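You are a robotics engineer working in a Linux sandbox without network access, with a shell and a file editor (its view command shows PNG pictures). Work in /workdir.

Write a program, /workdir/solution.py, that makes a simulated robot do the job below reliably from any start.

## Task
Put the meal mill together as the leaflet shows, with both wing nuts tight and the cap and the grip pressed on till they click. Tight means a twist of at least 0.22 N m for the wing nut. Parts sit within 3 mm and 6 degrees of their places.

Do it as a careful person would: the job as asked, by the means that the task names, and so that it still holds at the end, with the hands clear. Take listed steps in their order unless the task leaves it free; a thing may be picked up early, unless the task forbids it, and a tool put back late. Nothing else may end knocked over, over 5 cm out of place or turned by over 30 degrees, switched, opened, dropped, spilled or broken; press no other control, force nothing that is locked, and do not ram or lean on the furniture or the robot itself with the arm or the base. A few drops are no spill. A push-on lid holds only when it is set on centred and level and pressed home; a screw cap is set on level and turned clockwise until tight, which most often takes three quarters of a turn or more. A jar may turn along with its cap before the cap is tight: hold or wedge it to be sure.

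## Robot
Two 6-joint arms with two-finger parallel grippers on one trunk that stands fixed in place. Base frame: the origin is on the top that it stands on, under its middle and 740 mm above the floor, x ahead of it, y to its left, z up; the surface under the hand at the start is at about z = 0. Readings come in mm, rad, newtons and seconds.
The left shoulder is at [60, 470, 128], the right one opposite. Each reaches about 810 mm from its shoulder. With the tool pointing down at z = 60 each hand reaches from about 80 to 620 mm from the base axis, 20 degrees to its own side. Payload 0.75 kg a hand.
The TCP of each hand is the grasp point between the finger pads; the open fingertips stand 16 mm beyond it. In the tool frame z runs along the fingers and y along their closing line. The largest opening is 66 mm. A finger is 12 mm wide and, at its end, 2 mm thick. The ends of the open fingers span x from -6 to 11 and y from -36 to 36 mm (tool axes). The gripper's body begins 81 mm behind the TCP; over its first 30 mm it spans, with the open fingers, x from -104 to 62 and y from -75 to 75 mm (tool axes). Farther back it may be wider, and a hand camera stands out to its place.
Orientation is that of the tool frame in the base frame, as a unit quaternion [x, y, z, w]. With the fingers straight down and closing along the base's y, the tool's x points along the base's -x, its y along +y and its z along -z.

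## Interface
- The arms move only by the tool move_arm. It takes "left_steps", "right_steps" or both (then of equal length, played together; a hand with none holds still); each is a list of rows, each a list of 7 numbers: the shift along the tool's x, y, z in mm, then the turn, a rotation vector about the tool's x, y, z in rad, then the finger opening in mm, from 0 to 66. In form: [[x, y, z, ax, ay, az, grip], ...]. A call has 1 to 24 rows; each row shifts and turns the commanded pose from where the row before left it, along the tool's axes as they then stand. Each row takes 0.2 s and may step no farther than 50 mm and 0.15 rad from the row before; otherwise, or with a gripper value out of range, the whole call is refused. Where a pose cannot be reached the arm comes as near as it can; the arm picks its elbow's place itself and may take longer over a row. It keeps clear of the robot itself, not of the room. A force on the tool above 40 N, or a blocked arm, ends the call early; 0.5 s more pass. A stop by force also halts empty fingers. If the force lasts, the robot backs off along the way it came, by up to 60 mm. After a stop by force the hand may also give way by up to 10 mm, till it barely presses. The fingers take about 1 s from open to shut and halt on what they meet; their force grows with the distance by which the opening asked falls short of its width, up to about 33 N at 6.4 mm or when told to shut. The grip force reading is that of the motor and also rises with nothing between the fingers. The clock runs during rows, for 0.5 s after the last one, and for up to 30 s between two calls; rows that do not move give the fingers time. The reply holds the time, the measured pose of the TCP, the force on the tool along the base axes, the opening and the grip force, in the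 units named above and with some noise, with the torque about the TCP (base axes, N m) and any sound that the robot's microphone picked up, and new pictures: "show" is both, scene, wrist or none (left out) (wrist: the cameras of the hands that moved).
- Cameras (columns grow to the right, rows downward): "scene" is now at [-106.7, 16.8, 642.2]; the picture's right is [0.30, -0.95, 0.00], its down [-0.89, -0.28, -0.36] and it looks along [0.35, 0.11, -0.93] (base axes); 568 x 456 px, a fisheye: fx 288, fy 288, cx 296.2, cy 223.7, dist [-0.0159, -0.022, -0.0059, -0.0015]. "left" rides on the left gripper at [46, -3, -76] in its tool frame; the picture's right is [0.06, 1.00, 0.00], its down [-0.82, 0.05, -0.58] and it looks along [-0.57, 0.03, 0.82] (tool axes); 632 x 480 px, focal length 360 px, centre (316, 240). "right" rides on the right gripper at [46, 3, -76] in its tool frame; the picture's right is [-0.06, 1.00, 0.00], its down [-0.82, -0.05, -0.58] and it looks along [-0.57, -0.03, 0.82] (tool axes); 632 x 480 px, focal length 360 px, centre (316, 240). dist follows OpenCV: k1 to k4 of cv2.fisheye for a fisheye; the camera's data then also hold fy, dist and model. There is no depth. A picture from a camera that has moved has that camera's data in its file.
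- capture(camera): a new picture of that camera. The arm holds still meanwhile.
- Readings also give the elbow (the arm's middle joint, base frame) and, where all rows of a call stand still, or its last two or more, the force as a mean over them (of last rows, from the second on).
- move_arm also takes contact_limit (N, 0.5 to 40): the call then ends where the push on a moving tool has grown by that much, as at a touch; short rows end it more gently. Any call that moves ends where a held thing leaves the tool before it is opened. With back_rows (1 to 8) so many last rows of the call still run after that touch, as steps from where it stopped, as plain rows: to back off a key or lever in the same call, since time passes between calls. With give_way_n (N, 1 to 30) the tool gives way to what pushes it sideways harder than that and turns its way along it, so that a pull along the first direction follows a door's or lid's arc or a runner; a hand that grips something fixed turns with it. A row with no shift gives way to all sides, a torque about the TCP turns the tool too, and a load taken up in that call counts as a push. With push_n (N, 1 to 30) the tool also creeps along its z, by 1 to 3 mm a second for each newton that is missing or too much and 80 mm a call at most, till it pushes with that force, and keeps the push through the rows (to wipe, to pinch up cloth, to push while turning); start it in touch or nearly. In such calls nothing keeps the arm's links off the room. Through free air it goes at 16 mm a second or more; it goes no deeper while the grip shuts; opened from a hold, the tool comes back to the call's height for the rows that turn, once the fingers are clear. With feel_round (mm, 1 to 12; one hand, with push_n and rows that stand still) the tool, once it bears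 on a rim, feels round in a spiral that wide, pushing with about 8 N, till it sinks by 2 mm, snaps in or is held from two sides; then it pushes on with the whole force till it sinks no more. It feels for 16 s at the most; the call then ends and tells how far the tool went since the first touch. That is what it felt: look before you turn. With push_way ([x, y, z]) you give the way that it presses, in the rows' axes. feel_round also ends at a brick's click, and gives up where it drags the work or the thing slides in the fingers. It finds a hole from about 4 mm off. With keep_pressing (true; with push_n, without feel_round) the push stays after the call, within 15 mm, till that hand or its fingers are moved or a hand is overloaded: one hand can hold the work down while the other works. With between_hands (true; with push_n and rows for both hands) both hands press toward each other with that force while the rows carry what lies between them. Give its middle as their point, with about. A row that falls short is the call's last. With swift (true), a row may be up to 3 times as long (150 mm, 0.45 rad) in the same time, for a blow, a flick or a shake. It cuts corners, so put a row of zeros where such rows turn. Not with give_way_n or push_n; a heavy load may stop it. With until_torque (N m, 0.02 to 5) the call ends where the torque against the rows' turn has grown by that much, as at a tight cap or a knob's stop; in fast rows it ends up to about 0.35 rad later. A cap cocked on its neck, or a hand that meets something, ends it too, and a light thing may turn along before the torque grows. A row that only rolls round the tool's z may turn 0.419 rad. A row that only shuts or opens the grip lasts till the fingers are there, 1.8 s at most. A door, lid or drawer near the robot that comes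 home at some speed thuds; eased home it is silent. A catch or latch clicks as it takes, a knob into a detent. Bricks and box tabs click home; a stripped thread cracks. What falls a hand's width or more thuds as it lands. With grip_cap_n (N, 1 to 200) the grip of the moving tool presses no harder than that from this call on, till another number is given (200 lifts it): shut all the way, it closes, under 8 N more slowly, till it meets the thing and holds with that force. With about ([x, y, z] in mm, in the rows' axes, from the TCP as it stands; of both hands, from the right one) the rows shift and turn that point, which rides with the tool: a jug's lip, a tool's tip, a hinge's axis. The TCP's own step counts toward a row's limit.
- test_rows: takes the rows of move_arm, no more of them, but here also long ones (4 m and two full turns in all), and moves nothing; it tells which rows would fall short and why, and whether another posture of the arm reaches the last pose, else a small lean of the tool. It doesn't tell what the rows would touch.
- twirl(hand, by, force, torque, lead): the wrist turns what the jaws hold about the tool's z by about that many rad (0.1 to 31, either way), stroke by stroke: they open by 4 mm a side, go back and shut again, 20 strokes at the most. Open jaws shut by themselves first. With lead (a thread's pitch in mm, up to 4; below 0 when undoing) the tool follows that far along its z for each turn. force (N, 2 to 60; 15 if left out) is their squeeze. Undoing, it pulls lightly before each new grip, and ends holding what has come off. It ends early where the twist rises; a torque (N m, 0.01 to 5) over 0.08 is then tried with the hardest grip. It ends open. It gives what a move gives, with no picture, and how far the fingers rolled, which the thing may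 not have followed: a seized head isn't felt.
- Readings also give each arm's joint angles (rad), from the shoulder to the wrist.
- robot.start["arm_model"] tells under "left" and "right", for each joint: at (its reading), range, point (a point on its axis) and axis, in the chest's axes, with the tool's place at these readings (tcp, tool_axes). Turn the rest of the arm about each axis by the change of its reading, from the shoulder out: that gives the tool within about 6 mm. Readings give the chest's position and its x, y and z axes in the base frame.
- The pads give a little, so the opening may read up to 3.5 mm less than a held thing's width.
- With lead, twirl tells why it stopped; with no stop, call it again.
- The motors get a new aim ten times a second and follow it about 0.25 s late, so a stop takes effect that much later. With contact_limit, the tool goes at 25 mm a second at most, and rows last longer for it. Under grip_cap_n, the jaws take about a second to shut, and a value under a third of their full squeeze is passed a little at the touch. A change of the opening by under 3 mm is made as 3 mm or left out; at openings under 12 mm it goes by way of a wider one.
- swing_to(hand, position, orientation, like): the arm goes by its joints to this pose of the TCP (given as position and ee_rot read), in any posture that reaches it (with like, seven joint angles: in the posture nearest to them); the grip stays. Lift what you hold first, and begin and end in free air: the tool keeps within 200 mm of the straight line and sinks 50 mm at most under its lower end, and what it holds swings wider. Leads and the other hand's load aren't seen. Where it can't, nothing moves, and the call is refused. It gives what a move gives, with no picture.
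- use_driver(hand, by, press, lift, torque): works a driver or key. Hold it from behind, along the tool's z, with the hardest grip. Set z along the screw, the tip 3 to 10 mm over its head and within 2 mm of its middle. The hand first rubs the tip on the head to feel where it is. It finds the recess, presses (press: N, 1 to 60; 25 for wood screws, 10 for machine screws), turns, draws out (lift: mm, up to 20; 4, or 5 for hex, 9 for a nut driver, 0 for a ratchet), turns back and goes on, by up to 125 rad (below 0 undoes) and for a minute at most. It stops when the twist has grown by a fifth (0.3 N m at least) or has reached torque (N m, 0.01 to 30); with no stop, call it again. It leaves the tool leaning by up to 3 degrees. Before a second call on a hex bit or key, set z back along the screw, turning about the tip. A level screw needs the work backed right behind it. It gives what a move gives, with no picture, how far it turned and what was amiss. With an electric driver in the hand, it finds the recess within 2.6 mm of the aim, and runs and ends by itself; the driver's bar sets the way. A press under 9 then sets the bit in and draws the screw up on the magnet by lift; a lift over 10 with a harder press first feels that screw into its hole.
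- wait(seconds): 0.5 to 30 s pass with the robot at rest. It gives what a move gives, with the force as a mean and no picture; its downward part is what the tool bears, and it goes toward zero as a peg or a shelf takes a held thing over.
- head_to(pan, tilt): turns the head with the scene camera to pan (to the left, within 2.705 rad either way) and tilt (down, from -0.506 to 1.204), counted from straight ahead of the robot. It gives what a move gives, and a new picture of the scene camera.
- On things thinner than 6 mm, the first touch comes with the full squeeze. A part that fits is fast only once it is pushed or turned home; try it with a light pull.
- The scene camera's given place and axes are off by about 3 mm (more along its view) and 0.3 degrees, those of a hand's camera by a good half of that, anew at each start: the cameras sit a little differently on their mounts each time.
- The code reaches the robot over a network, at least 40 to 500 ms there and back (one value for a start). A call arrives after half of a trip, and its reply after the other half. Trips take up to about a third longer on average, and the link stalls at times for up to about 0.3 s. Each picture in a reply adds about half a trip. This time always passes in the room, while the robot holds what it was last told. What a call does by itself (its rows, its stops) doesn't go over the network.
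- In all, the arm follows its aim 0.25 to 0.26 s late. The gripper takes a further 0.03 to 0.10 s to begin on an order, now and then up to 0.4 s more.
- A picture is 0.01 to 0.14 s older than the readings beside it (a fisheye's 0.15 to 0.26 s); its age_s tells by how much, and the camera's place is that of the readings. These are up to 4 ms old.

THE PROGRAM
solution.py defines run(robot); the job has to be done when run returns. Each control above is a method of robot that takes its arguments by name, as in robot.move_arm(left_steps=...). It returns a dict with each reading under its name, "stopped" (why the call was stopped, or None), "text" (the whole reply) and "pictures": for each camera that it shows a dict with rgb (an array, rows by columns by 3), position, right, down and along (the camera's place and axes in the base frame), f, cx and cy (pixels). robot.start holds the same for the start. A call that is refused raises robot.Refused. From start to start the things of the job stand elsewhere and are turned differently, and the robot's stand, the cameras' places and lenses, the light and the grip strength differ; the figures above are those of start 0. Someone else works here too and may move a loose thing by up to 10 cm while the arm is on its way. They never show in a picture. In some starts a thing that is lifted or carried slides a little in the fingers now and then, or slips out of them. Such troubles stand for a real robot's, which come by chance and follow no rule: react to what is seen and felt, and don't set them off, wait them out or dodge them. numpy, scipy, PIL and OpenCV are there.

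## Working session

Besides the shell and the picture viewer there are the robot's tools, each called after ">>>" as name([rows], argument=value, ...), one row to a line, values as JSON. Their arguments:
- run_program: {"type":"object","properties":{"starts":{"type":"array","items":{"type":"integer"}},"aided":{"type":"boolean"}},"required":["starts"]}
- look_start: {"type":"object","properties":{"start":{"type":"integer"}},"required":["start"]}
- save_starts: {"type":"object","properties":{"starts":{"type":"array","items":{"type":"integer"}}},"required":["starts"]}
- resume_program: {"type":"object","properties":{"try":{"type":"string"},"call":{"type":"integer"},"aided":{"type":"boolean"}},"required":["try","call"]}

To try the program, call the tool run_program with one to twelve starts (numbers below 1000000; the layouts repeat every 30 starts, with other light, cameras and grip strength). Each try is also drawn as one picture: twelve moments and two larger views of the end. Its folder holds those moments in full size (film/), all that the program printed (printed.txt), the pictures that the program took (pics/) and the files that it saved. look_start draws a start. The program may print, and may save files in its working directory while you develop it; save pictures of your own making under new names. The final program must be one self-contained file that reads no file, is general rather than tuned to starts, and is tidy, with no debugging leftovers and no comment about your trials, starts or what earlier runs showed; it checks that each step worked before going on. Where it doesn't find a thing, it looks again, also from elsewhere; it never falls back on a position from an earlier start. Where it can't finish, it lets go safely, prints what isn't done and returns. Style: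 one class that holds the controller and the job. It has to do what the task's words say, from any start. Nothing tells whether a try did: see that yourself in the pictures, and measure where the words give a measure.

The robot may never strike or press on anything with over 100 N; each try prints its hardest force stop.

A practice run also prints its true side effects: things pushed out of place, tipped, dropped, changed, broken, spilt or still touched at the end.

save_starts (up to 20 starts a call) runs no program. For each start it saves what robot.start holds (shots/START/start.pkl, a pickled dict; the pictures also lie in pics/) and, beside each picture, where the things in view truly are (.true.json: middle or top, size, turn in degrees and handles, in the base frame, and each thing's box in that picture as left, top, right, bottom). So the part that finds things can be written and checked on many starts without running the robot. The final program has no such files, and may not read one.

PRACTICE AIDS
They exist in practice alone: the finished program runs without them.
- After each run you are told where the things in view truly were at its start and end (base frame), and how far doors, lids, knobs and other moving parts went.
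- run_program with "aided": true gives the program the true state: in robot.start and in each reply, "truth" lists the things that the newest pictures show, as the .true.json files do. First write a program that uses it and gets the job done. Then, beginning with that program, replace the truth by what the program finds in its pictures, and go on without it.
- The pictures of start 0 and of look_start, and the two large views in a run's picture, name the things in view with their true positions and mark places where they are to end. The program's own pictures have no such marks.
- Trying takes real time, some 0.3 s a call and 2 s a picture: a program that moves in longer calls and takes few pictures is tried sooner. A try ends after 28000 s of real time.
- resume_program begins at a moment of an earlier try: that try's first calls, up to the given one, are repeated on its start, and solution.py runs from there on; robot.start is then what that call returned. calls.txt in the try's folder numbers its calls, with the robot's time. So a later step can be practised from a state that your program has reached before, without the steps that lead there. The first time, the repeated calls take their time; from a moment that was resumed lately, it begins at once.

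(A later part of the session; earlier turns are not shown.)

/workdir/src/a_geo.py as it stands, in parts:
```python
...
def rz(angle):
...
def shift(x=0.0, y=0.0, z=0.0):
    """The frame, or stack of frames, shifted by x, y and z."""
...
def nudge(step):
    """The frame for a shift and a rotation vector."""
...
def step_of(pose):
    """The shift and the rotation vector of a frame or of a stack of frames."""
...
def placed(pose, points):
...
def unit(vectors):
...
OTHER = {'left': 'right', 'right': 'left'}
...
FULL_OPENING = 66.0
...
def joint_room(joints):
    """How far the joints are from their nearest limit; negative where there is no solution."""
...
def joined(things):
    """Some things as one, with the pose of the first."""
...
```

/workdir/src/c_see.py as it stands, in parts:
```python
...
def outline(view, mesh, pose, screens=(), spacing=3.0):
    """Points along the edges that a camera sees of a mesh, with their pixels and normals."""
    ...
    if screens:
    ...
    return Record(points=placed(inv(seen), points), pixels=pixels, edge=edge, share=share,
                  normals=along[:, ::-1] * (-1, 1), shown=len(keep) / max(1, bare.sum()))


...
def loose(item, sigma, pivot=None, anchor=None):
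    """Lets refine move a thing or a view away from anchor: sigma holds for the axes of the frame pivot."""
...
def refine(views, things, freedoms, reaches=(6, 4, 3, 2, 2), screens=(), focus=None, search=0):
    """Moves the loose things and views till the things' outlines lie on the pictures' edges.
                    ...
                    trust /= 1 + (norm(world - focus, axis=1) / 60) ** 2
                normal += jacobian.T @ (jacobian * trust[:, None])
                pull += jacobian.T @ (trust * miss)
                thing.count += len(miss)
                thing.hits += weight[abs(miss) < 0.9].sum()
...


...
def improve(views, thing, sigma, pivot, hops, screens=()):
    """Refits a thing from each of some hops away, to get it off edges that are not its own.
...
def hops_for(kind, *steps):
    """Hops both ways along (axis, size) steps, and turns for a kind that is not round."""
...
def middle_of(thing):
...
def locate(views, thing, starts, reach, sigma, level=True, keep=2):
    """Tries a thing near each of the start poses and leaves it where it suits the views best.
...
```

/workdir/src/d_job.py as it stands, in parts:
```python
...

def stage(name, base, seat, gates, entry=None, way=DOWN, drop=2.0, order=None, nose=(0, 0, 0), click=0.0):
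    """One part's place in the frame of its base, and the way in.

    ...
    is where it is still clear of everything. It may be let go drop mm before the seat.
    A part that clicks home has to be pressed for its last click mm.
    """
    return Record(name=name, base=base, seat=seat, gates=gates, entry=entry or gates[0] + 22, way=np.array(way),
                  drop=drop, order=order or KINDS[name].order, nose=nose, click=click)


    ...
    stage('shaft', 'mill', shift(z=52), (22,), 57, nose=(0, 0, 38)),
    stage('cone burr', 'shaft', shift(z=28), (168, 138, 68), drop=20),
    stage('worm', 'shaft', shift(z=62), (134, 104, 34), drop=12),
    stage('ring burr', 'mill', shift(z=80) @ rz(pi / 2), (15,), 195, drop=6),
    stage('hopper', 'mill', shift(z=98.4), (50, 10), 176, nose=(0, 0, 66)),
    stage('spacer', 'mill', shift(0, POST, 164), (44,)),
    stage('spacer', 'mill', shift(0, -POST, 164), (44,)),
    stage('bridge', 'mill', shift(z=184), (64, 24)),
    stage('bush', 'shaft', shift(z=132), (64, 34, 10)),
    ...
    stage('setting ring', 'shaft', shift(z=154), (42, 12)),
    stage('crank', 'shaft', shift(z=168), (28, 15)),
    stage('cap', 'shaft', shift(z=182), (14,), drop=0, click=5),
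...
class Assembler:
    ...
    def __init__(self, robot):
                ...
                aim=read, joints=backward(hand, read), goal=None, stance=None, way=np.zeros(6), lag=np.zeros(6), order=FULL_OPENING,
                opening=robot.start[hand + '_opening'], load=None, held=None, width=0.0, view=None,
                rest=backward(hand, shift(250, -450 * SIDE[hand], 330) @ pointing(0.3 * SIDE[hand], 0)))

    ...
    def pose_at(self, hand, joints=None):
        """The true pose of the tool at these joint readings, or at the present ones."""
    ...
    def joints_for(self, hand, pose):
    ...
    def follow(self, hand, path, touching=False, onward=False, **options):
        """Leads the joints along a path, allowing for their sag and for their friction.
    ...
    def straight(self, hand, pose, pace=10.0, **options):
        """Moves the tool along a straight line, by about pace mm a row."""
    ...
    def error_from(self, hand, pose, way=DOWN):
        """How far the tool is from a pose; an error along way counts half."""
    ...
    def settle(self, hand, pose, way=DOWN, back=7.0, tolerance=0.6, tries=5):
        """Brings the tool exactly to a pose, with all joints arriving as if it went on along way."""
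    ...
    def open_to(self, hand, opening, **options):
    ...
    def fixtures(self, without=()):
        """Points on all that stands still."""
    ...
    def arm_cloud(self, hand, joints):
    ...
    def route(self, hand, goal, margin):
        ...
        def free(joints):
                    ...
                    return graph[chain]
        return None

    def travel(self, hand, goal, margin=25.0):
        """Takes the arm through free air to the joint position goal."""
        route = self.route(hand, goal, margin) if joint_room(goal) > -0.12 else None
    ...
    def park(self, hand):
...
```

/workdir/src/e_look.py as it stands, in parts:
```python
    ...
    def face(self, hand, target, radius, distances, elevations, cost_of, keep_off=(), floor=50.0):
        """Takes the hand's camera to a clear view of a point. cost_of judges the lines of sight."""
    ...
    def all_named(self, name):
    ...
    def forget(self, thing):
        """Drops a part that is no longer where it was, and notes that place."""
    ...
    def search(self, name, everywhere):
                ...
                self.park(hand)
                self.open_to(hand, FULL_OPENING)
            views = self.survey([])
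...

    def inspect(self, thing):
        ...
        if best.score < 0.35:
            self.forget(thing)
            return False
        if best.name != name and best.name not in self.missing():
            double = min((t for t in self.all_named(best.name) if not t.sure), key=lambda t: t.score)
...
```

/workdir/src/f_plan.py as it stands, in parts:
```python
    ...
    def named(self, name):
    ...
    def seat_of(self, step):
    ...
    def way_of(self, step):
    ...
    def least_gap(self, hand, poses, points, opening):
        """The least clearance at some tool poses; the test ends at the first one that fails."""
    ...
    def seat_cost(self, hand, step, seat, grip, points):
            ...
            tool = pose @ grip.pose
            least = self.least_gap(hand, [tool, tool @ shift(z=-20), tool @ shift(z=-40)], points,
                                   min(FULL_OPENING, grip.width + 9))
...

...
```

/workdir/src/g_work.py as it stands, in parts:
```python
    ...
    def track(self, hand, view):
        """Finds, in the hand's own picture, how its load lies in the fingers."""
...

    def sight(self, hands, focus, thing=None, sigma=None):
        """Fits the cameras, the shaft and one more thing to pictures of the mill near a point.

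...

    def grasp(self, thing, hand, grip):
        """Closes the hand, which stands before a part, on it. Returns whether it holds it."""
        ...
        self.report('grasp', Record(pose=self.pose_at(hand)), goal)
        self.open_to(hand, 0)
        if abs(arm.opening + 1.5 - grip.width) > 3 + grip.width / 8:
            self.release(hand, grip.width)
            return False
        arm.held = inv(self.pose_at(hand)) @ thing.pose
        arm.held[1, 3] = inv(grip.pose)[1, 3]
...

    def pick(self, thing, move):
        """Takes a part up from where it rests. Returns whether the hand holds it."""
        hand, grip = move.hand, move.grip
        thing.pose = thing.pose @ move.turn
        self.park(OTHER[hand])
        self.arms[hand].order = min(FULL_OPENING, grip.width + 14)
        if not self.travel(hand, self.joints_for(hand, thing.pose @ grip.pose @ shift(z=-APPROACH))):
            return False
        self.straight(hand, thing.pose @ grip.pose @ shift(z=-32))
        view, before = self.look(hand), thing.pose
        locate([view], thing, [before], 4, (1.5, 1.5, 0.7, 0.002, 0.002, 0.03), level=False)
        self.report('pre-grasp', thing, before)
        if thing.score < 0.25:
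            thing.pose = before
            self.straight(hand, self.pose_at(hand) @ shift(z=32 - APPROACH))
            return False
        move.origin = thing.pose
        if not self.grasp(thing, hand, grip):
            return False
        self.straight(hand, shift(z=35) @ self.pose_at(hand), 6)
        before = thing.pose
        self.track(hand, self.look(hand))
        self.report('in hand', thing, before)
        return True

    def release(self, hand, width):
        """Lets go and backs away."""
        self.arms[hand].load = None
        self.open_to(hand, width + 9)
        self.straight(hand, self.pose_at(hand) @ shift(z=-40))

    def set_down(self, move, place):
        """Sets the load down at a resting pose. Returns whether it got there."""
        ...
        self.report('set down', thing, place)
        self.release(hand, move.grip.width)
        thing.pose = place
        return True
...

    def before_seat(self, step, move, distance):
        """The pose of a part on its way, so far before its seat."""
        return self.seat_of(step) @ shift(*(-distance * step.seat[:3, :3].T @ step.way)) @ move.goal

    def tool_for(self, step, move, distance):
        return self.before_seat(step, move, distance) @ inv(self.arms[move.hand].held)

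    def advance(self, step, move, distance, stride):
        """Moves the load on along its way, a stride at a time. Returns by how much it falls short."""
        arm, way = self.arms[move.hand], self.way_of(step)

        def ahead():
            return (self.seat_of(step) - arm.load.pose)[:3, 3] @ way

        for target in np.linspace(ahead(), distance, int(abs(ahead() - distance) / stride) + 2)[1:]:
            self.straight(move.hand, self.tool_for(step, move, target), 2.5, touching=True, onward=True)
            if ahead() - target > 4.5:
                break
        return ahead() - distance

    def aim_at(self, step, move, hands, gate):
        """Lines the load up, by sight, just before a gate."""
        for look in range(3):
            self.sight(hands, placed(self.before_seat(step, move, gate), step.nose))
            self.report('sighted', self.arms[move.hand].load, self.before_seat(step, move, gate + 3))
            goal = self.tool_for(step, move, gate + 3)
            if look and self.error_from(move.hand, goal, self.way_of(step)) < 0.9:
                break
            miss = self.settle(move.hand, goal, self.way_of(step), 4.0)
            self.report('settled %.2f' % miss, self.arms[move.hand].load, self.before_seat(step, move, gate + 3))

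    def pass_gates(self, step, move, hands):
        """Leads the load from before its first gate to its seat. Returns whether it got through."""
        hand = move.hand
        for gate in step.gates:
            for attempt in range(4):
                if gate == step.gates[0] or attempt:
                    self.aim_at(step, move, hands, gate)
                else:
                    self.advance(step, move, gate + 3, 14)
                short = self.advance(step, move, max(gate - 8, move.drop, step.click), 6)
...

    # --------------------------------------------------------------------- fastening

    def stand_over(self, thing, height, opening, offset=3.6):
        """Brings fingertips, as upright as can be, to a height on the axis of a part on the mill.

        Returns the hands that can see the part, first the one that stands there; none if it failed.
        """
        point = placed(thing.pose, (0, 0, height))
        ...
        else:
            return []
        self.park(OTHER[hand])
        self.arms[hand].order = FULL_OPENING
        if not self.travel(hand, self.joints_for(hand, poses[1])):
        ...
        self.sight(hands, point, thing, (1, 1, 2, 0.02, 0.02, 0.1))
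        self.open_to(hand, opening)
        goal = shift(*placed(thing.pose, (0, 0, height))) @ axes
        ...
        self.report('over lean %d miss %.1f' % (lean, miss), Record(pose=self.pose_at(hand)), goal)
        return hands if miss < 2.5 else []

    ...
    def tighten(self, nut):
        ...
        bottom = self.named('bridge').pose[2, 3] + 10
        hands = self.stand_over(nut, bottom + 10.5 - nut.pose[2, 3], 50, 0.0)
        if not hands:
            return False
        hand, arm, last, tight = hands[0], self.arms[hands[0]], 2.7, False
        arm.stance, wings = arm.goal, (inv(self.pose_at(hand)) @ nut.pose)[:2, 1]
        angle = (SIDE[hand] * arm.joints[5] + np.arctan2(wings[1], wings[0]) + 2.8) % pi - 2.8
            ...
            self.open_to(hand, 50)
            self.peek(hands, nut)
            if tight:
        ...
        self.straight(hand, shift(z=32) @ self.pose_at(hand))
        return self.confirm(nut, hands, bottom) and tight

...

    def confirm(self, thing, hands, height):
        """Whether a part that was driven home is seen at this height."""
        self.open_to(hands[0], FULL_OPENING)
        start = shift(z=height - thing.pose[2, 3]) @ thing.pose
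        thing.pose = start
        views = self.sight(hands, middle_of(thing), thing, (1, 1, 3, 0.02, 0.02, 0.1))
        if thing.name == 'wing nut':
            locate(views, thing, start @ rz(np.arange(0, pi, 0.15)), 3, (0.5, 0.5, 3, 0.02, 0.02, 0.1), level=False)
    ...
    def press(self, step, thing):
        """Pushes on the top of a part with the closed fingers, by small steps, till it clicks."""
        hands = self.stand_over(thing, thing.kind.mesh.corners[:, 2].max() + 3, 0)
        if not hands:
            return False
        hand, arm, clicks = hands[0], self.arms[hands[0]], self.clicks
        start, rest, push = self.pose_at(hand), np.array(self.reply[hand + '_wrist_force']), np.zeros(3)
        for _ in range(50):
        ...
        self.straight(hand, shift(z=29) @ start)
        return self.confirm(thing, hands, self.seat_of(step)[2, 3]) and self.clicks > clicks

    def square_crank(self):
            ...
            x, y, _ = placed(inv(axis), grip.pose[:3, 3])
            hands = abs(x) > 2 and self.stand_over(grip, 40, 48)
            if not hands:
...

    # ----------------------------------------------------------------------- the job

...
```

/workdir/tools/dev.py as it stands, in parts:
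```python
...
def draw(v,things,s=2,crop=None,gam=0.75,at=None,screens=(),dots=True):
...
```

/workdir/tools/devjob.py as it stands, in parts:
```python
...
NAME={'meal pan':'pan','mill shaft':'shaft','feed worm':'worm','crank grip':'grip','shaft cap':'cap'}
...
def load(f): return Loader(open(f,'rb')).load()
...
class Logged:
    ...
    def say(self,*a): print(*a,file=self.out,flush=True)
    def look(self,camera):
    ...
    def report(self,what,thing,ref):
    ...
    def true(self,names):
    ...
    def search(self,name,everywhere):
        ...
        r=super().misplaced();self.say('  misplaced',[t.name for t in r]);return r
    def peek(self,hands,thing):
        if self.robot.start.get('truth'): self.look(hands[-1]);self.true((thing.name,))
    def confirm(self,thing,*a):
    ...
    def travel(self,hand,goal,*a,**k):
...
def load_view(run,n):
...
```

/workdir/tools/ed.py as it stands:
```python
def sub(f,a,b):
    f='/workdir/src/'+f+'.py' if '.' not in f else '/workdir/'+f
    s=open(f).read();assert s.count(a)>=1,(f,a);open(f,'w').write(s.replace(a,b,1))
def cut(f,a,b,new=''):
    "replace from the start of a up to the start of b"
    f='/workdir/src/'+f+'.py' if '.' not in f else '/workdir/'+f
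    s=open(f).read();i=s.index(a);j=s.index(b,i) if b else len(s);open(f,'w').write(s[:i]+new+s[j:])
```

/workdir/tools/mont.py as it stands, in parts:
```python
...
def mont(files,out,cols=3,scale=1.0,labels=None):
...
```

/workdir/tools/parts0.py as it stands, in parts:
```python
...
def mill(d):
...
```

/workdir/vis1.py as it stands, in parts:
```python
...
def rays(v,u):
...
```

```bash
cd /workdir; python - <<'E'
import sys;sys.path[:0]=['tools']
from ed import *
cut('g_work','    def sight(self','    def grasp(self','''    def check_hold(self, hand):
        """Looks whether the load has shifted in the fingers and, if it has, notes its new place."""
        arm = self.arms[hand]
        held, kind = arm.held, arm.load.kind
        self.track(hand, self.look(hand))
        moved = norm(placed(arm.held, kind.cloud) - placed(held, kind.cloud), axis=1).mean()
        self.report('   hold moved %.1f' % moved, arm.load, self.pose_at(hand) @ held)
        if moved < 2 + kind.radius / 50:
            arm.held, arm.load.pose = held, self.pose_at(hand) @ held

    def side_views(self, hand, target, count):
        """Pictures of the work by the other hand, from sides well apart and clear of this hand's later poses."""
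        arm, views = self.arms[hand], []
        own = unit(target - (self.pose_at(hand) @ arm.lens)[:3, 3])
        keep_off = [self.arm_cloud(hand, q) for q in self.joints_for(hand, np.array(arm.later)) if joint_room(q) > -0.5]

        def cost_of(rays):
            alike = sum((unit(rays[:, :2]) @ unit(view.pose[:2, 2])) ** 2 for view in views)
            return 4 * alike + (unit(rays) @ own) ** 2 + norm(rays, axis=1) / 150 + abs(unit(rays)[:, 2])

        for _ in range(count):
            if self.face(OTHER[hand], target, 22, (180, 220, 270, 330), (8, 18, 30, 42), cost_of, keep_off, 90):
                views.append(self.look(OTHER[hand]))
        return views

    def turning_parts(self):
        """The shaft, once it is seated, and after it all that turns with it."""
        return sorted((t for t in self.things if t.seated and t.name in TURNING), key=lambda t: t.name != 'shaft')

    def move_shaft(self, pose):
        """Notes a new pose of the shaft, for the parts on it too."""
        change = pose @ inv(self.named('shaft').pose)
        for part in self.turning_parts():
            part.pose = change @ part.pose

    def upright_shaft(self):
        """The shaft's pose when it does not lean: in the middle of its bearing, and of the bridge."""
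        foot, heading = self.mill.pose @ STAGES[1].seat, self.named('shaft').pose[:3, 0]
        x, y, z = next((placed(inv(foot), t.pose[:3, 3]) for t in self.all_named('bridge') if t.seated), (0, 0, 1))
        heading = heading @ foot[:3, :3]
        return foot @ nudge([0, 0, 0, -y / z, x / z, 0]) @ rz(np.arctan2(heading[1], heading[0]))

    def sight(self, hand, focus, thing=None, sides=2):
        """Fits the cameras, the shaft and one more thing to pictures of the mill near a point.

        The thing is the hand's load, or else a part that is given.
        """
        arm = self.arms[hand]
        arm.trim = np.eye(4)
        views = [self.look(hand)]
        if thing is None:
            thing, sigma = arm.load, (2, 2, 2, 0.03, 0.03, 0.02)
            thing.pose = self.pose_at(hand) @ arm.held
            self.track(hand, views[0])
        else:
            sigma = (3, 3, 0.3, 0.003, 0.003, 0.02) if thing.name == 'pan' else (1, 1, 3, 0.02, 0.02, 0.1)
        views += self.side_views(hand, focus, sides)
        given, turning = views[0].pose, [t for t in self.turning_parts() if t is not thing]
        if turning:
            self.move_shaft(self.upright_shaft())
        groups = [joined([t for t in self.things if t.seated and t is not thing and t.name not in TURNING])]
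        groups += [joined(turning)] if turning else []
        freedoms = [loose(view, (1, 1, 1, 0.004, 0.004, 0.004), shift(*focus)) for view in views]
        refine(views, groups[:1], freedoms, (6, 4, 3, 2), [*groups[1:], thing], focus)
        for shaft in groups[1:]:
            lean = 0.004 if any(t.name == 'bush' for t in turning) else 0.03
            freedoms.append(loose(shaft, (0.1, 0.1, 0.1, lean, lean, 0.1), shaft.pose @ shift(z=15)))
            hops = hops_for(KINDS['shaft'], *((axis, size * lean) for size in (1.5, 0.7) for axis in (3, 4)))
            improve(views, shaft, freedoms[-1].sigma, freedoms[-1].pivot, hops, [groups[0], thing])
        if thing is arm.load:
            thing.pose = views[0].pose @ inv(given) @ thing.pose
        freedoms.append(loose(thing, sigma, shift(*middle_of(thing))))
        hops = hops_for(thing.kind, (0, 2.5), (1, 2.5), (2, 2.5))
        improve(views, thing, sigma, freedoms[-1].pivot, hops, groups)
        freedoms = [loose(free.item, free.sigma, free.pivot, free.pivot @ free.rest) for free in freedoms]
        refine(views, [*groups, thing], freedoms, (9, 6, 4, 3, 2, 2), focus=focus)
        if turning:
            pose = thing.pose
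            self.move_shaft(groups[1].pose)
            thing.pose = pose
        tool = thing.pose @ inv(arm.held) if thing is arm.load else views[0].pose @ inv(arm.lens)
        arm.trim = inv(self.pose_at(hand)) @ tool
        return views

''')
cut('g_work','    def pick(self','    def release(self','''    def pick(self, thing, move):
        """Takes a part up from where it rests. Returns whether the hand holds it."""
        hand, grip, arm = move.hand, move.grip, self.arms[move.hand]
        thing.pose = thing.pose @ move.turn
        self.park(OTHER[hand])
        poses = [thing.pose @ grip.pose @ shift(z=-back) for back in (0, 20, 32, grip.run_up)]
        openings = np.minimum(grip.width + np.array([32, 22, 14]), FULL_OPENING)
        gaps = [min(7, self.least_gap(hand, poses, self.fixtures([thing]), opening)) for opening in openings]
        arm.order = next(opening for opening, room in zip(openings, gaps) if room > gaps[-1] - 0.3)
        if not self.travel(hand, self.joints_for(hand, poses[-1])):
            return False
        self.straight(hand, poses[2])
        view, before = self.look(hand), thing.pose
        locate([view], thing, [before], 4, (1.5, 1.5, 0.7, 0.004, 0.004, 0.03), level=False)
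        self.report('pre-grasp', thing, before)
        if thing.score < 0.25:
            thing.pose = before
            self.straight(hand, poses[-1])
            return False
        move.origin = thing.pose
        if not self.grasp(thing, hand, grip):
            return False
        self.straight(hand, shift(z=35) @ self.pose_at(hand), 6)
        before = thing.pose
        self.track(hand, self.look(hand))
        self.report('in hand', thing, before)
        return True

''')
sub('g_work',"""        self.open_to(hand, 0)
        if abs(arm.opening + 1.5 - grip.width) > 3 + grip.width / 8:
            self.release(hand, grip.width)
""","""        self.open_to(hand, 0)
        if abs(arm.opening + 1.5 - grip.width) > 3 + grip.width / 8:
            self.report('bad width %.1f' % arm.opening, thing, thing.pose)
            self.release(hand, grip)
""")
cut('g_work','    def release(self','    def set_down(self','''    def release(self, hand, grip):
        """Lets go and backs away."""
        self.arms[hand].load = None
        self.open_to(hand, grip.width + 9)
        self.straight(hand, self.pose_at(hand) @ shift(z=15 - grip.run_up))

''')
sub('g_work',"self.release(hand, move.grip.width)\n        thing.pose = place","self.release(hand, move.grip)\n        thing.pose = place")
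cut('g_work','    def before_seat(self','    # --------------------------------------------------------------------- fastening','''    def before_seat(self, step, move, distance):
        """The pose of a part on its way, so far before its seat."""
        pose = self.seat_of(step) @ shift(*(-distance * step.seat[:3, :3].T @ step.way)) @ move.goal
        if step.name == 'bridge' and distance > 40:
            pose = shift(*(placed(self.named('shaft').pose, (0, 0, 196)) - self.mill.pose[:3, 3])[:2]) @ pose
        return pose

    def tool_for(self, step, move, distance):
        return self.before_seat(step, move, distance) @ inv(self.arms[move.hand].held)

    def ahead(self, step, move):
        """How far the load has still to go."""
        return (self.seat_of(step) - self.arms[move.hand].load.pose)[:3, 3] @ self.way_of(step)

    def advance(self, step, move, distance, stride):
        """Moves the load on along its way, a stride at a time, till it is there or falls short."""
        ahead = self.ahead(step, move)
        for target in np.linspace(ahead, distance, int(abs(ahead - distance) / stride) + 2)[1:]:
            self.straight(move.hand, self.tool_for(step, move, target), 2.5, touching=True, onward=True)
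            if self.ahead(step, move) - target > 4.5:
                break

    def wiggle(self, step, move):
        """Presses the load lightly on what stops it, while it circles and turns a little."""
        hand, share = move.hand, np.linspace(0, 1, 24)
        sway = 1.4 * np.sin(pi * share) * [np.cos(6 * pi * share), np.sin(6 * pi * share)]
        poses = (self.before_seat(step, move, self.ahead(step, move) - 3.5) @ shift(*sway)
                 @ rz(step.slew * np.sin(2 * pi * share)) @ inv(self.arms[hand].held))
        path = self.joints_for(hand, poses)
        if joint_room(path).min() > -0.12:
            self.follow(hand, path, touching=True, onward=True)

    def aim_at(self, step, move, gate):
        """Lines the load up, by sight, just before a gate."""
        hand, way = move.hand, self.way_of(step)
        for _ in range(3):
            self.sight(hand, placed(self.before_seat(step, move, gate), step.nose))
            self.report('sighted', self.arms[hand].load, self.before_seat(step, move, gate + 4))
            if gate != step.gates[0]:
                self.right_shaft()
            goal = self.tool_for(step, move, gate + 4)
            error = self.error_from(hand, goal, way)
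            miss = self.settle(hand, goal, way, 4.0)
            self.report('settled %.2f' % miss, self.arms[hand].load, self.before_seat(step, move, gate + 4))
            if error < 3:
                break

    def right_shaft(self):
        """Lets the part that is threaded on the loose shaft lead it upright."""
        if self.turning_parts() and not any(bush.seated for bush in self.all_named('bush')):
            self.move_shaft(self.upright_shaft())

    def pass_gate(self, step, move, gate):
        """Leads the load through a gate. Returns whether it got through."""
        hand, past = move.hand, max(gate - 9, move.drop, step.click)
        for attempt in range(4):
            if gate == step.gates[0] or attempt:
                self.aim_at(step, move, gate)
            else:
                self.advance(step, move, gate + 3, 14)
            for wiggles in range(2):
                if wiggles:
                    self.wiggle(step, move)
                self.advance(step, move, past, 5)
                self.check_hold(hand)
                self.report('gate %d/%d short %.1f' % (gate, wiggles, self.ahead(step, move) - past), self.arms[hand].load, self.before_seat(step, move, gate))
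                if self.ahead(step, move) < past + 3:
                    self.right_shaft()
                    return True
            self.straight(hand, shift(*(-8 * self.way_of(step))) @ self.pose_at(hand), 3, touching=True)
        return False

    def seat_error(self, step, move, thing):
        """Finds a part that was let go on the mill. Returns how far it stands off its seat."""
        thing.pose, sigma = self.before_seat(step, move, 0), (1, 1, 3, 0.02, 0.02, 0.1)
        views = self.sight(move.hand, middle_of(thing), thing, 1)
        best = thing.fit + 0.1, thing.pose
        for distance in range(6, int(step.gates[0]) + 8, 6) if thing.fit < 0.55 else ():
            thing.pose = self.before_seat(step, move, distance)
            refine(views, [thing], [loose(thing, sigma)], (9, 5, 3, 2), [t for t in self.things if t.seated])
            best = max(best, (thing.fit, thing.pose), key=lambda trial: trial[0])
        thing.fit, thing.pose = best
        self.report('let go', thing, self.before_seat(step, move, 0))
        error = step_of(inv(self.before_seat(step, move, 0)) @ thing.pose)
        return max(abs(error[:3] @ move.goal[:3, :3].T @ step.seat[:3, :3].T @ step.way), 25 * norm(error[3:5]))

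    def insert(self, step, move):
        """Brings the load to its seat and lets go of it there. Returns whether it sits there."""
        hand, arm = move.hand, self.arms[move.hand]
        thing, gate = arm.load, step.gates[0]
        entry = shift(z=30 * step.way[0]) @ self.tool_for(step, move, step.entry)
        if not self.travel(hand, self.joints_for(hand, entry)):
            return False
        self.straight(hand, self.tool_for(step, move, step.entry))
        arm.later = [self.tool_for(step, move, distance) @ shift(z=-back)
                     for distance, back in ((step.entry, 0), (gate, 0), (0, 0), (0, move.grip.run_up - 15))]
        if step.entry > gate + 40:
            self.sight(hand, middle_of(thing), sides=1)
            self.report('entry', thing, self.before_seat(step, move, step.entry))
        self.straight(hand, self.tool_for(step, move, gate + 7), 5)
        for _ in range(3):
            try:
                gates = [gate for gate in step.gates if gate < self.ahead(step, move) + 3]
                if not all(self.pass_gate(step, move, gate) for gate in gates):
                    break
                self.advance(step, move, move.drop or step.click - 3, 10)
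                self.report('seat', thing, self.before_seat(step, move, 0))
                slipped = False
            except InterruptedError as slip:
                print(slip)
                slipped = True
            self.release(hand, move.grip)
            error = self.seat_error(step, move, thing)
            if thing.fit < 0.45 and slipped:
                raise InterruptedError(f'the {thing.name} is not on its seat')
            if error < 2.2 + step.click or thing.fit < 0.45:
                if thing.fit < 0.45:
                    thing.pose = self.before_seat(step, move, 0)
                thing.seated = True
                return True
            self.open_to(hand, move.grip.width + 12)
            if not self.grasp(thing, hand, move.grip):
                return False
        self.straight(hand, self.tool_for(step, move, step.entry), 5, touching=True)
        self.straight(hand, entry)
        return False

''')
sub('g_work',"""        Returns the hands that can see the part, first the one that stands there; none if it failed.
""","""        Returns the hand that stands there, or None.
""")
sub('g_work',"""        else:
            return []
        self.park""","""        else:
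            return None
        self.park""")
cut('g_work',"            return []\n        swept","        self.open_to(hand, opening)","""            return None
        self.arms[hand].later = [pose @ rz(roll) for pose in poses for roll in np.linspace(-2.8, 2.8, 9)]
        self.sight(hand, point, thing)
""")
sub('g_work',"return hands if miss < 2.5 else []","return hand if miss < 2.5 else None")
sub('g_work',"""        hands = self.stand_over(nut, bottom + 10.5 - nut.pose[2, 3], 50, 0.0)
        if not hands:
            return False
        hand, arm, last, tight = hands[0], self.arms[hands[0]], 2.7, False
""","""        hand = self.stand_over(nut, bottom + 10.5 - nut.pose[2, 3], 50, 0.0)
        if not hand:
            return False
        arm, last, tight = self.arms[hand], 2.7, False
""")
sub('g_work',"self.peek(hands, nut)","self.peek(hand, nut)")
sub('g_work',"self.confirm(nut, hands, bottom)","self.confirm(nut, hand, bottom)")
sub('g_work',"def confirm(self, thing, hands, height)","def confirm(self, thing, hand, height)")
sub('g_work',"self.open_to(hands[0], FULL_OPENING)","self.open_to(hand, FULL_OPENING)")
sub('g_work',"self.sight(hands, middle_of(thing), thing, (1, 1, 3, 0.02, 0.02, 0.1))\n        if","self.sight(hand, middle_of(thing), thing, 1)\n        if")
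sub('g_work',"""        hands = self.stand_over(thing, thing.kind.mesh.corners[:, 2].max() + 3, 0)
        if not hands:
            return False
        hand, arm, clicks = hands[0], self.arms[hands[0]], self.clicks
""","""        hand = self.stand_over(thing, thing.kind.mesh.corners[:, 2].max() + 3, 0)
        if not hand:
            return False
        arm, clicks = self.arms[hand], self.clicks
""")
sub('g_work',"self.confirm(thing, hands, self.seat_of","self.confirm(thing, hand, self.seat_of")
cut('g_work',"            hands = abs(x) > 2","    # ----------------------------------------------------------------------- the job","""            hand = abs(x) > 2 and self.stand_over(grip, 40, 48)
            if not hand:
                break
            x, y, _ = placed(inv(axis), grip.pose[:3, 3])
            turn = axis @ rz(np.arctan2(-x, -y)) @ inv(axis)
            goal = turn @ self.pose_at(hand)
            self.open_to(hand, 0)
            self.straight(hand, goal, 2, touching=True, onward=True)
            self.release(hand, Record(width=40, run_up=55))
            self.move_shaft(turn @ self.named('shaft').pose)
            self.confirm(grip, hand, grip.pose[2, 3])

""")
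sub('g_work',"""            self.forget(thing)
        else:""","""            self.forget(thing)
            self.search(thing.name, False)
        else:""")
sub('d_job',"nose=(0, 0, 0), click=0.0):","nose=(0, 0, 0), click=0.0, slew=0.0):")
sub('d_job',"nose=nose, click=click)","nose=nose, click=click, slew=slew)")
sub('d_job',"has to be pressed for its last click mm.\n","has to be pressed for its last click mm. Where it sticks, it is\n    turned to and fro by slew.\n")
sub('d_job',"(168, 138, 68), drop=20)","(168, 138, 68), drop=20, slew=0.2)")
sub('d_job',"(134, 104, 34), drop=12)","(134, 104, 34), drop=12, slew=0.2)")
sub('d_job',"(15,), 195, drop=6)","(15,), 195, drop=6, slew=0.06)")
sub('d_job',"nose=(0, 0, 66))","nose=(0, 0, 66), slew=0.02)")
sub('d_job',"(64, 24))","(64, 24), slew=0.02)")
sub('d_job',"(28, 15))","(28, 15), slew=0.14)")
sub('d_job',"width=0.0, view=None,","width=0.0, view=None, later=[],")
sub('tools/devjob.py',"""    def peek(self,hands,thing):
        if self.robot.start.get('truth'): self.look(hands[-1]);self.true((thing.name,))""","""    def peek(self,hand,thing):
        if self.robot.start.get('truth'): self.look(OTHER[hand]);self.true((thing.name,))
    def sight(self,hand,*a,**k):
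        V=super().sight(hand,*a,**k);T=self.turning_parts()
        self.say('      views',[(round(float(np.degrees(np.arctan2(*v.pose[1::-1,2])))),round(float(np.degrees(np.arcsin(-v.pose[2,2]))))) for v in V],'shaft lean %s yaw %.0f'%(np.degrees(T[0].pose[:2,2]).round(1),np.degrees(np.arctan2(*T[0].pose[1::-1,0]))%90) if T else '','trim',step_of(self.arms[hand].trim)[:3].round(1));return V""")
E
sed -n '/^def shift/,/^def between/p' src/a_geo.py | head -70; python -c "
import sys;sys.path[:0]=['tools']
from devjob import *
print({n:sorted({round(g.run_up) for g in k.grips}) for n,k in KINDS.items() if k.grips})"; python -m pyflakes build/*.py 2>&1 | head
```

```text
def shift(x=0.0, y=0.0, z=0.0):
    """The frame, or stack of frames, shifted by x, y and z."""
    offset = np.stack(np.broadcast_arrays(x, y, z), -1)
    out = np.tile(np.eye(4), offset.shape[:-1] + (1, 1))
    out[..., :3, 3] = offset
    return out


def nudge(step):
    """The frame for a shift and a rotation vector."""
    out = shift(*step[:3])
    out[:3, :3] = Rotation.from_rotvec(step[3:]).as_matrix()
    return out


def step_of(pose):
    """The shift and the rotation vector of a frame or of a stack of frames."""
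    turn = Rotation.from_matrix(pose[..., :3, :3]).as_rotvec()
    return np.concatenate([pose[..., :3, 3], turn], -1)


def placed(pose, points):
    return np.asarray(points, float) @ pose[:3, :3].T + pose[:3, 3]


def unit(vectors):
    return vectors / (norm(vectors, axis=-1, keepdims=True) + 1e-12)


def box_corners(points):
    return np.array(list(product(*zip(points.min(0), points.max(0)))))


def between(first, last, count):
{'pan': [55, 56, 57, 58, 59, 60, 62, 64, 65, 68, 69, 70, 71, 72, 73, 74, 75, 76, 77, 78, 79, 80, 81, 82, 83, 85, 89, 92], 'shaft': [55, 58, 59, 60, 61, 66, 67, 68, 69, 70, 71, 73, 74, 75, 77, 78, 83, 87, 88, 91, 92, 95, 96, 97, 98, 100], 'cone burr': [55], 'worm': [55], 'ring burr': [55, 57, 58, 59, 60, 61, 62, 63, 64, 65, 66, 67, 68], 'hopper': [55, 59, 60, 66, 67, 68, 71, 72, 84], 'spacer': [55], 'bridge': [55, 56, 58, 61, 66], 'bush': [55], 'wing nut': [55], 'setting ring': [55], 'crank': [55, 56, 58, 60, 62, 67, 74, 81, 85, 87, 96, 100, 107], 'grip': [55, 58, 59, 61, 62, 63, 64, 65, 66, 67], 'cap': [55]}
python3.13: No module named pyflakes
```

```bash
cd /workdir; python - <<'E'
import sys;sys.path[:0]=['tools']
from ed import *
sub('f_plan',"[tool, tool @ shift(z=-20), tool @ shift(z=-40)], points,","[tool @ shift(z=-back) for back in (0, 20, grip.run_up - 15)], points,")
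sub('g_work',"if error < 2.2 + step.click or","if error < max(2.2, move.drop - 1) + step.click or")
E
cat > tools/sight_test.py <<'E'
"sight_test.py run ck name own,side[,side] ... : replays sights"
from devjob import *
run,ck,name=sys.argv[1:4];d=glob.glob(f'/workdir/runs/{run}*')[0]
class A(Assembler):
    def look(self,c): return self.V[0]
    def side_views(self,*a): return self.V[1:]
ims=[]
for spec in sys.argv[4:]:
    a=A.__new__(A);vars(a).update(load(d+f'/ck_{ck}.pkl')['state'])
    a.V=V=[load_view(d,int(n)) for n in spec.split(',')]
    for arm in a.arms.values(): arm.trim=np.eye(4)
    p0=V[0].pose0
    for v in V: a.arms[v.camera].joints=v.joints;v.pose=a.pose_at(v.camera)@a.arms[v.camera].lens
    h=V[0].camera;arm=a.arms[h];i=min((i for i,t in enumerate(a.things) if t.name==name and not t.seated),key=lambda i:norm(V[0].before[i][1][:3,3]-p0[:3,3]));t=a.things[i]
    arm.load=t;t.pose=V[0].pose@inv(p0)@V[0].before[i][1];arm.held=inv(a.pose_at(h))@t.pose
    t0=time.time();a.sight(h,t.pose[:3,3]);T=V[-1].truth or [];M=np.array([*np.round(a.mill.pose[:2,3]),0]);out=''
    tr={NAME.get(x['name'],x['name']):x for x in T};s=a.named('shaft')
    if name in tr and 'shaft' in tr: out='rel err %s'%((middle_of(t)-middle_of(s))-(np.array(tr[name]['centre'])-tr['shaft']['centre'])).round(1)+' true tilt %d %d yaw %d %d'%(tr[name]['tilt'],tr['shaft']['tilt'],tr[name]['yaw']%90,tr['shaft']['yaw']%90)
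    print(spec,'%.1fs'%(time.time()-t0),'fit %.2f'%t.fit,'lean',np.degrees(t.pose[:2,2]).round(1),np.degrees(s.pose[:2,2]).round(1),'yaw %.0f %.0f'%tuple(np.degrees(np.arctan2(*x.pose[1::-1,0]))%90 for x in (t,s)),out,'trim',step_of(arm.trim)[:3].round(1))
    ims+=[draw(v,[t,*[x for x in a.things if x.seated]],2,300,at=t.pose[:3,3]) for v in V[1:]]
mont(ims,'/workdir/view/a.png',6)
E
python tools/sight_test.py 028_start0 2 'cone burr' 187,188 194,195 201,202 294,295 418,419 424,425 | sed -E 's/ +/ /g';python tools/sight_test.py 028_start1 2 'cone burr' 207,208 214,215 221,222 306,307 377,378| sed -E 's/ +/ /g'
```

```text
187,188 1.5s fit 0.73 lean [-0.4 -0.1] [-0.4 -1.7] yaw 1 85 rel err [ 0.5 2.4 -0.7] true tilt 1 0 yaw 1 1 trim [0.5 0.1 0.2]
194,195 1.4s fit 0.68 lean [-4. 0.] [-0.5 -1.8] yaw 1 85 rel err [ 0.7 2.3 -0.1] true tilt 4 0 yaw 1 1 trim [0.1 0.3 0.3]
201,202 1.4s fit 0.68 lean [-1.8 -1.8] [-0.6 -2. ] yaw 1 85 rel err [ 0.1 2.5 -0.8] true tilt 3 0 yaw 1 1 trim [0.2 0.2 0.3]
294,295 2.5s fit 0.70 lean [-1.6 -4. ] [ 0.5 -1. ] yaw 89 1 rel err [-0.8 0.9 0.1] true tilt 4 0 yaw 89 1 trim [-0.5 -0. -0.3]
418,419 4.1s fit 0.00 lean [0. 0.] [-0.6 -0.6] yaw 2 1 rel err [-119.3 415.1 -255. ] true tilt 9 2 yaw 11 84 trim [ 0. -0. 0.]
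424,425 3.4s fit 0.00 lean [0. 0.1] [-0.5 -0.9] yaw 2 1 rel err [-115.9 415.9 -251.4] true tilt 8 2 yaw 11 84 trim [ 0. -0. 0.]
207,208 1.4s fit 0.70 lean [-0.1 0.4] [ 0.1 -2.4] yaw 3 2 rel err [-0.5 3. 0.1] true tilt 1 0 yaw 3 1 trim [-0.2 0.6 -0. ]
214,215 1.4s fit 0.71 lean [-0.8 -1.9] [ 0.1 -2.5] yaw 2 3 rel err [ 0.2 3.4 -0.3] true tilt 2 0 yaw 2 1 trim [-0.4 0.1 0.1]
221,222 1.5s fit 0.71 lean [-1.2 -2.1] [ 0.1 -1.7] yaw 2 3 rel err [-0.5 1.7 -0.1] true tilt 3 0 yaw 2 1 trim [-0. 0.3 -0.4]
306,307 1.4s fit 0.72 lean [ 0.2 -3.3] [ 0.2 -1.9] yaw 1 0 rel err [-0.1 3.2 -0.1] true tilt 4 0 yaw 0 1 trim [0.3 0.5 0. ]
377,378 2.3s fit 0.50 lean [ 0.9 -3. ] [ 0.1 -0. ] yaw 3 2 rel err [-6. 1.4 -1. ] true tilt 5 0 yaw 2 1 trim [ 0.3 -1. 0.1]
```

```bash
cd /workdir; cp -r src /tmp/src_before; python - <<'E'
import sys;sys.path[:0]=['tools']
from ed import *
sub('c_see',"""                  normals=along[:, ::-1] * (-1, 1), shown""","""                  outward=unit(mesh.normals[edge].sum(1)), normals=along[:, ::-1] * (-1, 1), shown""")
sub('c_see',"""                normal += jacobian.T @ (jacobian * trust[:, None])
                pull += jacobian.T @ (trust * miss)
""","""                # Blur makes a thing look a little thicker or thinner, which tells nothing of its place.
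                swell = (slope * (line.outward @ thing.pose[:3, :3].T)).sum(1)
                weighted = trust[:, None] * (jacobian - np.outer(swell, (trust * swell) @ jacobian)
                                             / (trust @ swell**2 + 0.12**-2))
                normal += weighted.T @ jacobian
                pull += weighted.T @ miss
""")
E
python tools/sight_test.py 028_start0 2 'cone burr' 187,188 194,195 201,202 294,295 | sed -E 's/ +/ /g';python tools/sight_test.py 028_start1 2 'cone burr' 207,208 214,215 221,222 306,307 377,378| sed -E 's/ +/ /g'
```

```text
187,188 1.3s fit 0.70 lean [-0.2 0.4] [-0.3 -1.2] yaw 2 1 rel err [ 0.2 1.5 -1. ] true tilt 1 0 yaw 1 1 trim [0.2 0.2 0.3]
194,195 1.3s fit 0.71 lean [-4. 0.] [-0.5 -1.6] yaw 1 90 rel err [ 0.6 2.1 -0.4] true tilt 4 0 yaw 1 1 trim [-0.2 0.2 0.6]
201,202 1.4s fit 0.70 lean [-1.8 -1.8] [-0.6 -1.8] yaw 1 1 rel err [ 0.1 2.4 -1. ] true tilt 3 0 yaw 1 1 trim [0. 0.2 0.5]
294,295 2.2s fit 0.71 lean [-1.6 -4. ] [ 0.5 -1. ] yaw 89 1 rel err [-0.8 0.9 -0.4] true tilt 4 0 yaw 89 1 trim [-0. 0. -0.1]
207,208 1.3s fit 0.70 lean [-0.1 0.4] [ 0.1 -2. ] yaw 3 2 rel err [-0.5 2.5 -0.1] true tilt 1 0 yaw 3 1 trim [-0.3 0.5 0.2]
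214,215 1.4s fit 0.71 lean [-0.7 -1.9] [ 0.1 -2.2] yaw 2 3 rel err [ 0.2 3. -0.5] true tilt 2 0 yaw 2 1 trim [-0.6 0.2 0.3]
221,222 1.4s fit 0.70 lean [-1.1 -2.1] [ 0.1 -1.3] yaw 2 3 rel err [-0.4 1.2 -0.3] true tilt 3 0 yaw 2 1 trim [-0.2 0.3 -0.1]
306,307 1.4s fit 0.71 lean [ 0.3 -3.4] [ 0.1 -1.3] yaw 1 1 rel err [-0.1 2.4 -0.3] true tilt 4 0 yaw 0 1 trim [0.1 0.5 0.2]
377,378 2.2s fit 0.48 lean [ 0.5 -3.8] [0.1 0. ] yaw 3 2 rel err [-1.6 1. -1. ] true tilt 5 0 yaw 2 1 trim [-1.1 -0.3 2.3]
```

View /workdir/view/a.png

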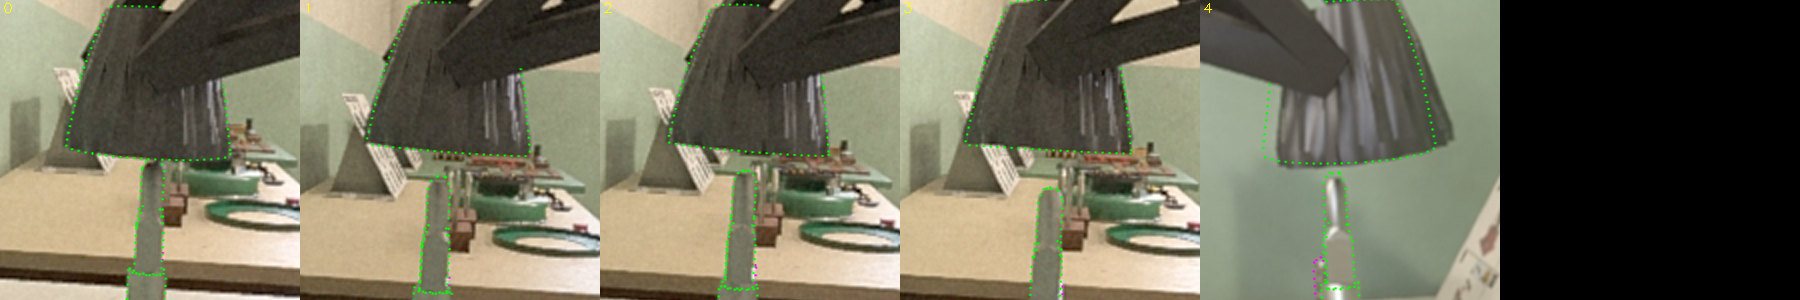

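```bash
cd /workdir; sed -i 's/(0.1, 0.1, 0.1, lean, lean, 0.1), shaft.pose/(0.1, 0.1, 1, lean, lean, 0.1), shaft.pose/' src/g_work.py; sed -i "s/out,'trim'/out,'z %.1f'%s.pose[2,3],'trim'/" tools/sight_test.py
python tools/sight_test.py 028_start0 2 'cone burr' 187,188 194,195 201,202 294,295 | sed -E 's/ +/ /g';python tools/sight_test.py 028_start1 2 'cone burr' 207,208 214,215 221,222 306,307 | sed -E 's/ +/ /g'; sed -n '/361 inspect/,/392 /p' runs/028_start1/log.txt | sed -E 's/ +/ /g' | cut -c1-120 | head; python tools/show.py 028_start1 1.5 400 'cone burr' 361 366 372 377
```

```text
187,188 1.3s fit 0.71 lean [-0.4 0. ] [-0.3 -1.4] yaw 1 0 rel err [ 0.4 1.9 -1. ] true tilt 1 0 yaw 1 1 z 51.9 trim [0.1 0.1 0.4]
194,195 1.3s fit 0.69 lean [-4. -0.] [-0.3 -1.3] yaw 1 89 rel err [ 0.4 1.7 -0.7] true tilt 4 0 yaw 1 1 z 52.3 trim [-0.3 0.1 0.5]
201,202 1.4s fit 0.70 lean [-1.7 -1.8] [-0.5 -1.6] yaw 1 0 rel err [ 0. 2.1 -1.2] true tilt 3 0 yaw 1 1 z 52.2 trim [0.1 0.2 0.4]
294,295 2.2s fit 0.70 lean [-1.6 -4. ] [0.1 0. ] yaw 90 0 rel err [-0.2 -0.6 -0.5] true tilt 4 0 yaw 89 1 z 52.1 trim [-0. -0. -0.1]
207,208 1.3s fit 0.70 lean [-0.1 0.4] [ 0.1 -1.8] yaw 3 2 rel err [-0.5 2.2 -0.5] true tilt 1 0 yaw 3 1 z 52.5 trim [-0.3 0.5 0.2]
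214,215 1.3s fit 0.70 lean [-0.8 -1.9] [ 0.1 -2. ] yaw 2 2 rel err [ 0.2 2.6 -0.6] true tilt 2 0 yaw 2 1 z 52.4 trim [-0.4 0.2 0.1]
221,222 1.3s fit 0.71 lean [-1.1 -2.1] [ 0.1 -1.8] yaw 3 3 rel err [-0.4 2.1 -1.5] true tilt 3 0 yaw 2 1 z 52.8 trim [-0.4 0.3 0.2]
306,307 1.4s fit 0.70 lean [ 0.2 -3.3] [ 0.2 -2.2] yaw 1 1 rel err [-0.2 3.8 -1.2] true tilt 4 0 yaw 0 1 z 52.7 trim [-0. 0.5 0.3]
 361 inspect cone burr d=[-0.5 -0.7 0.6] r=[ 1. 0.3 89.1] fit 0.50 sc 0.56 open [66.0, 65.8] [358, 361]
 plan cone burr left pitch 54 final True moves 1 drop 3 to [0. 0. 0.] 1.6s
 367 pre-grasp d=[-1. -0.4 2.9] r=[-0. -0. 0.2] fit 0.61 sc 0.62 open [48.0, 65.8] [367]
 369 grasp d=[ 0.8 -0.1 -0.2] r=[ 0.4 -0.1 0.1] fit 0.00 sc 0.00 open [48.0, 65.8] 
 372 in hand d=[-2.8 2.4 -1.5] r=[ 2.4 2.6 -0. ] fit 0.46 sc 0.62 open [34.5, 65.8] [372]
 378 sighted d=[ 3. -1.6 4.6] r=[2.6 0. 0.3] fit 0.45 sc 0.62 open [34.3, 65.8] [377, 378]
 383 settled 0.52 d=[ 0.6 -0.1 -0.1] r=[-0.1 -0.1 -0.1] fit 0.45 sc 0.62 open [34.3, 65.8] 
 385 sighted d=[-2.9 -2. -0.3] r=[ 1.5 1.2 -1.3] fit 0.43 sc 0.62 open [34.3, 65.8] [384, 385]
 389 settled 0.25 d=[ 0.2 -0.1 -0. ] r=[ 0. 0. -0.1] fit 0.43 sc 0.62 open [34.3, 65.8] 
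 391 sighted d=[ 1.2 -1.2 -0.4] r=[-2. -1.1 17.4] fit 0.47 sc 0.62 open [34.3, 65.8] [390, 391]Traceback (most recent call last):
  File "/workdir/tools/show.py", line 5, in <module>
    v=load_view(run,int(a.rstrip('bn')));L=v.before if a.endswith('b') else v.after
  File "/workdir/tools/devjob.py", line 113, in load_view
    v=Record(**pickle.load(open(f'{run}/v/{n:04d}.pkl','rb')));v.rgb=cv2.imdecode(v.png,1)
                           ~~~~^^^^^^^^^^^^^^^^^^^^^^^^^^^^^
FileNotFoundError: [Errno 2] No such file or directory: '/workdir/runs/028_start1/v/0366.pkl'
```

```bash
cd /workdir; python tools/show.py 028_start1 1.2 380 'cone burr' 367 372 377 207 208
```

```text
(no output)
```

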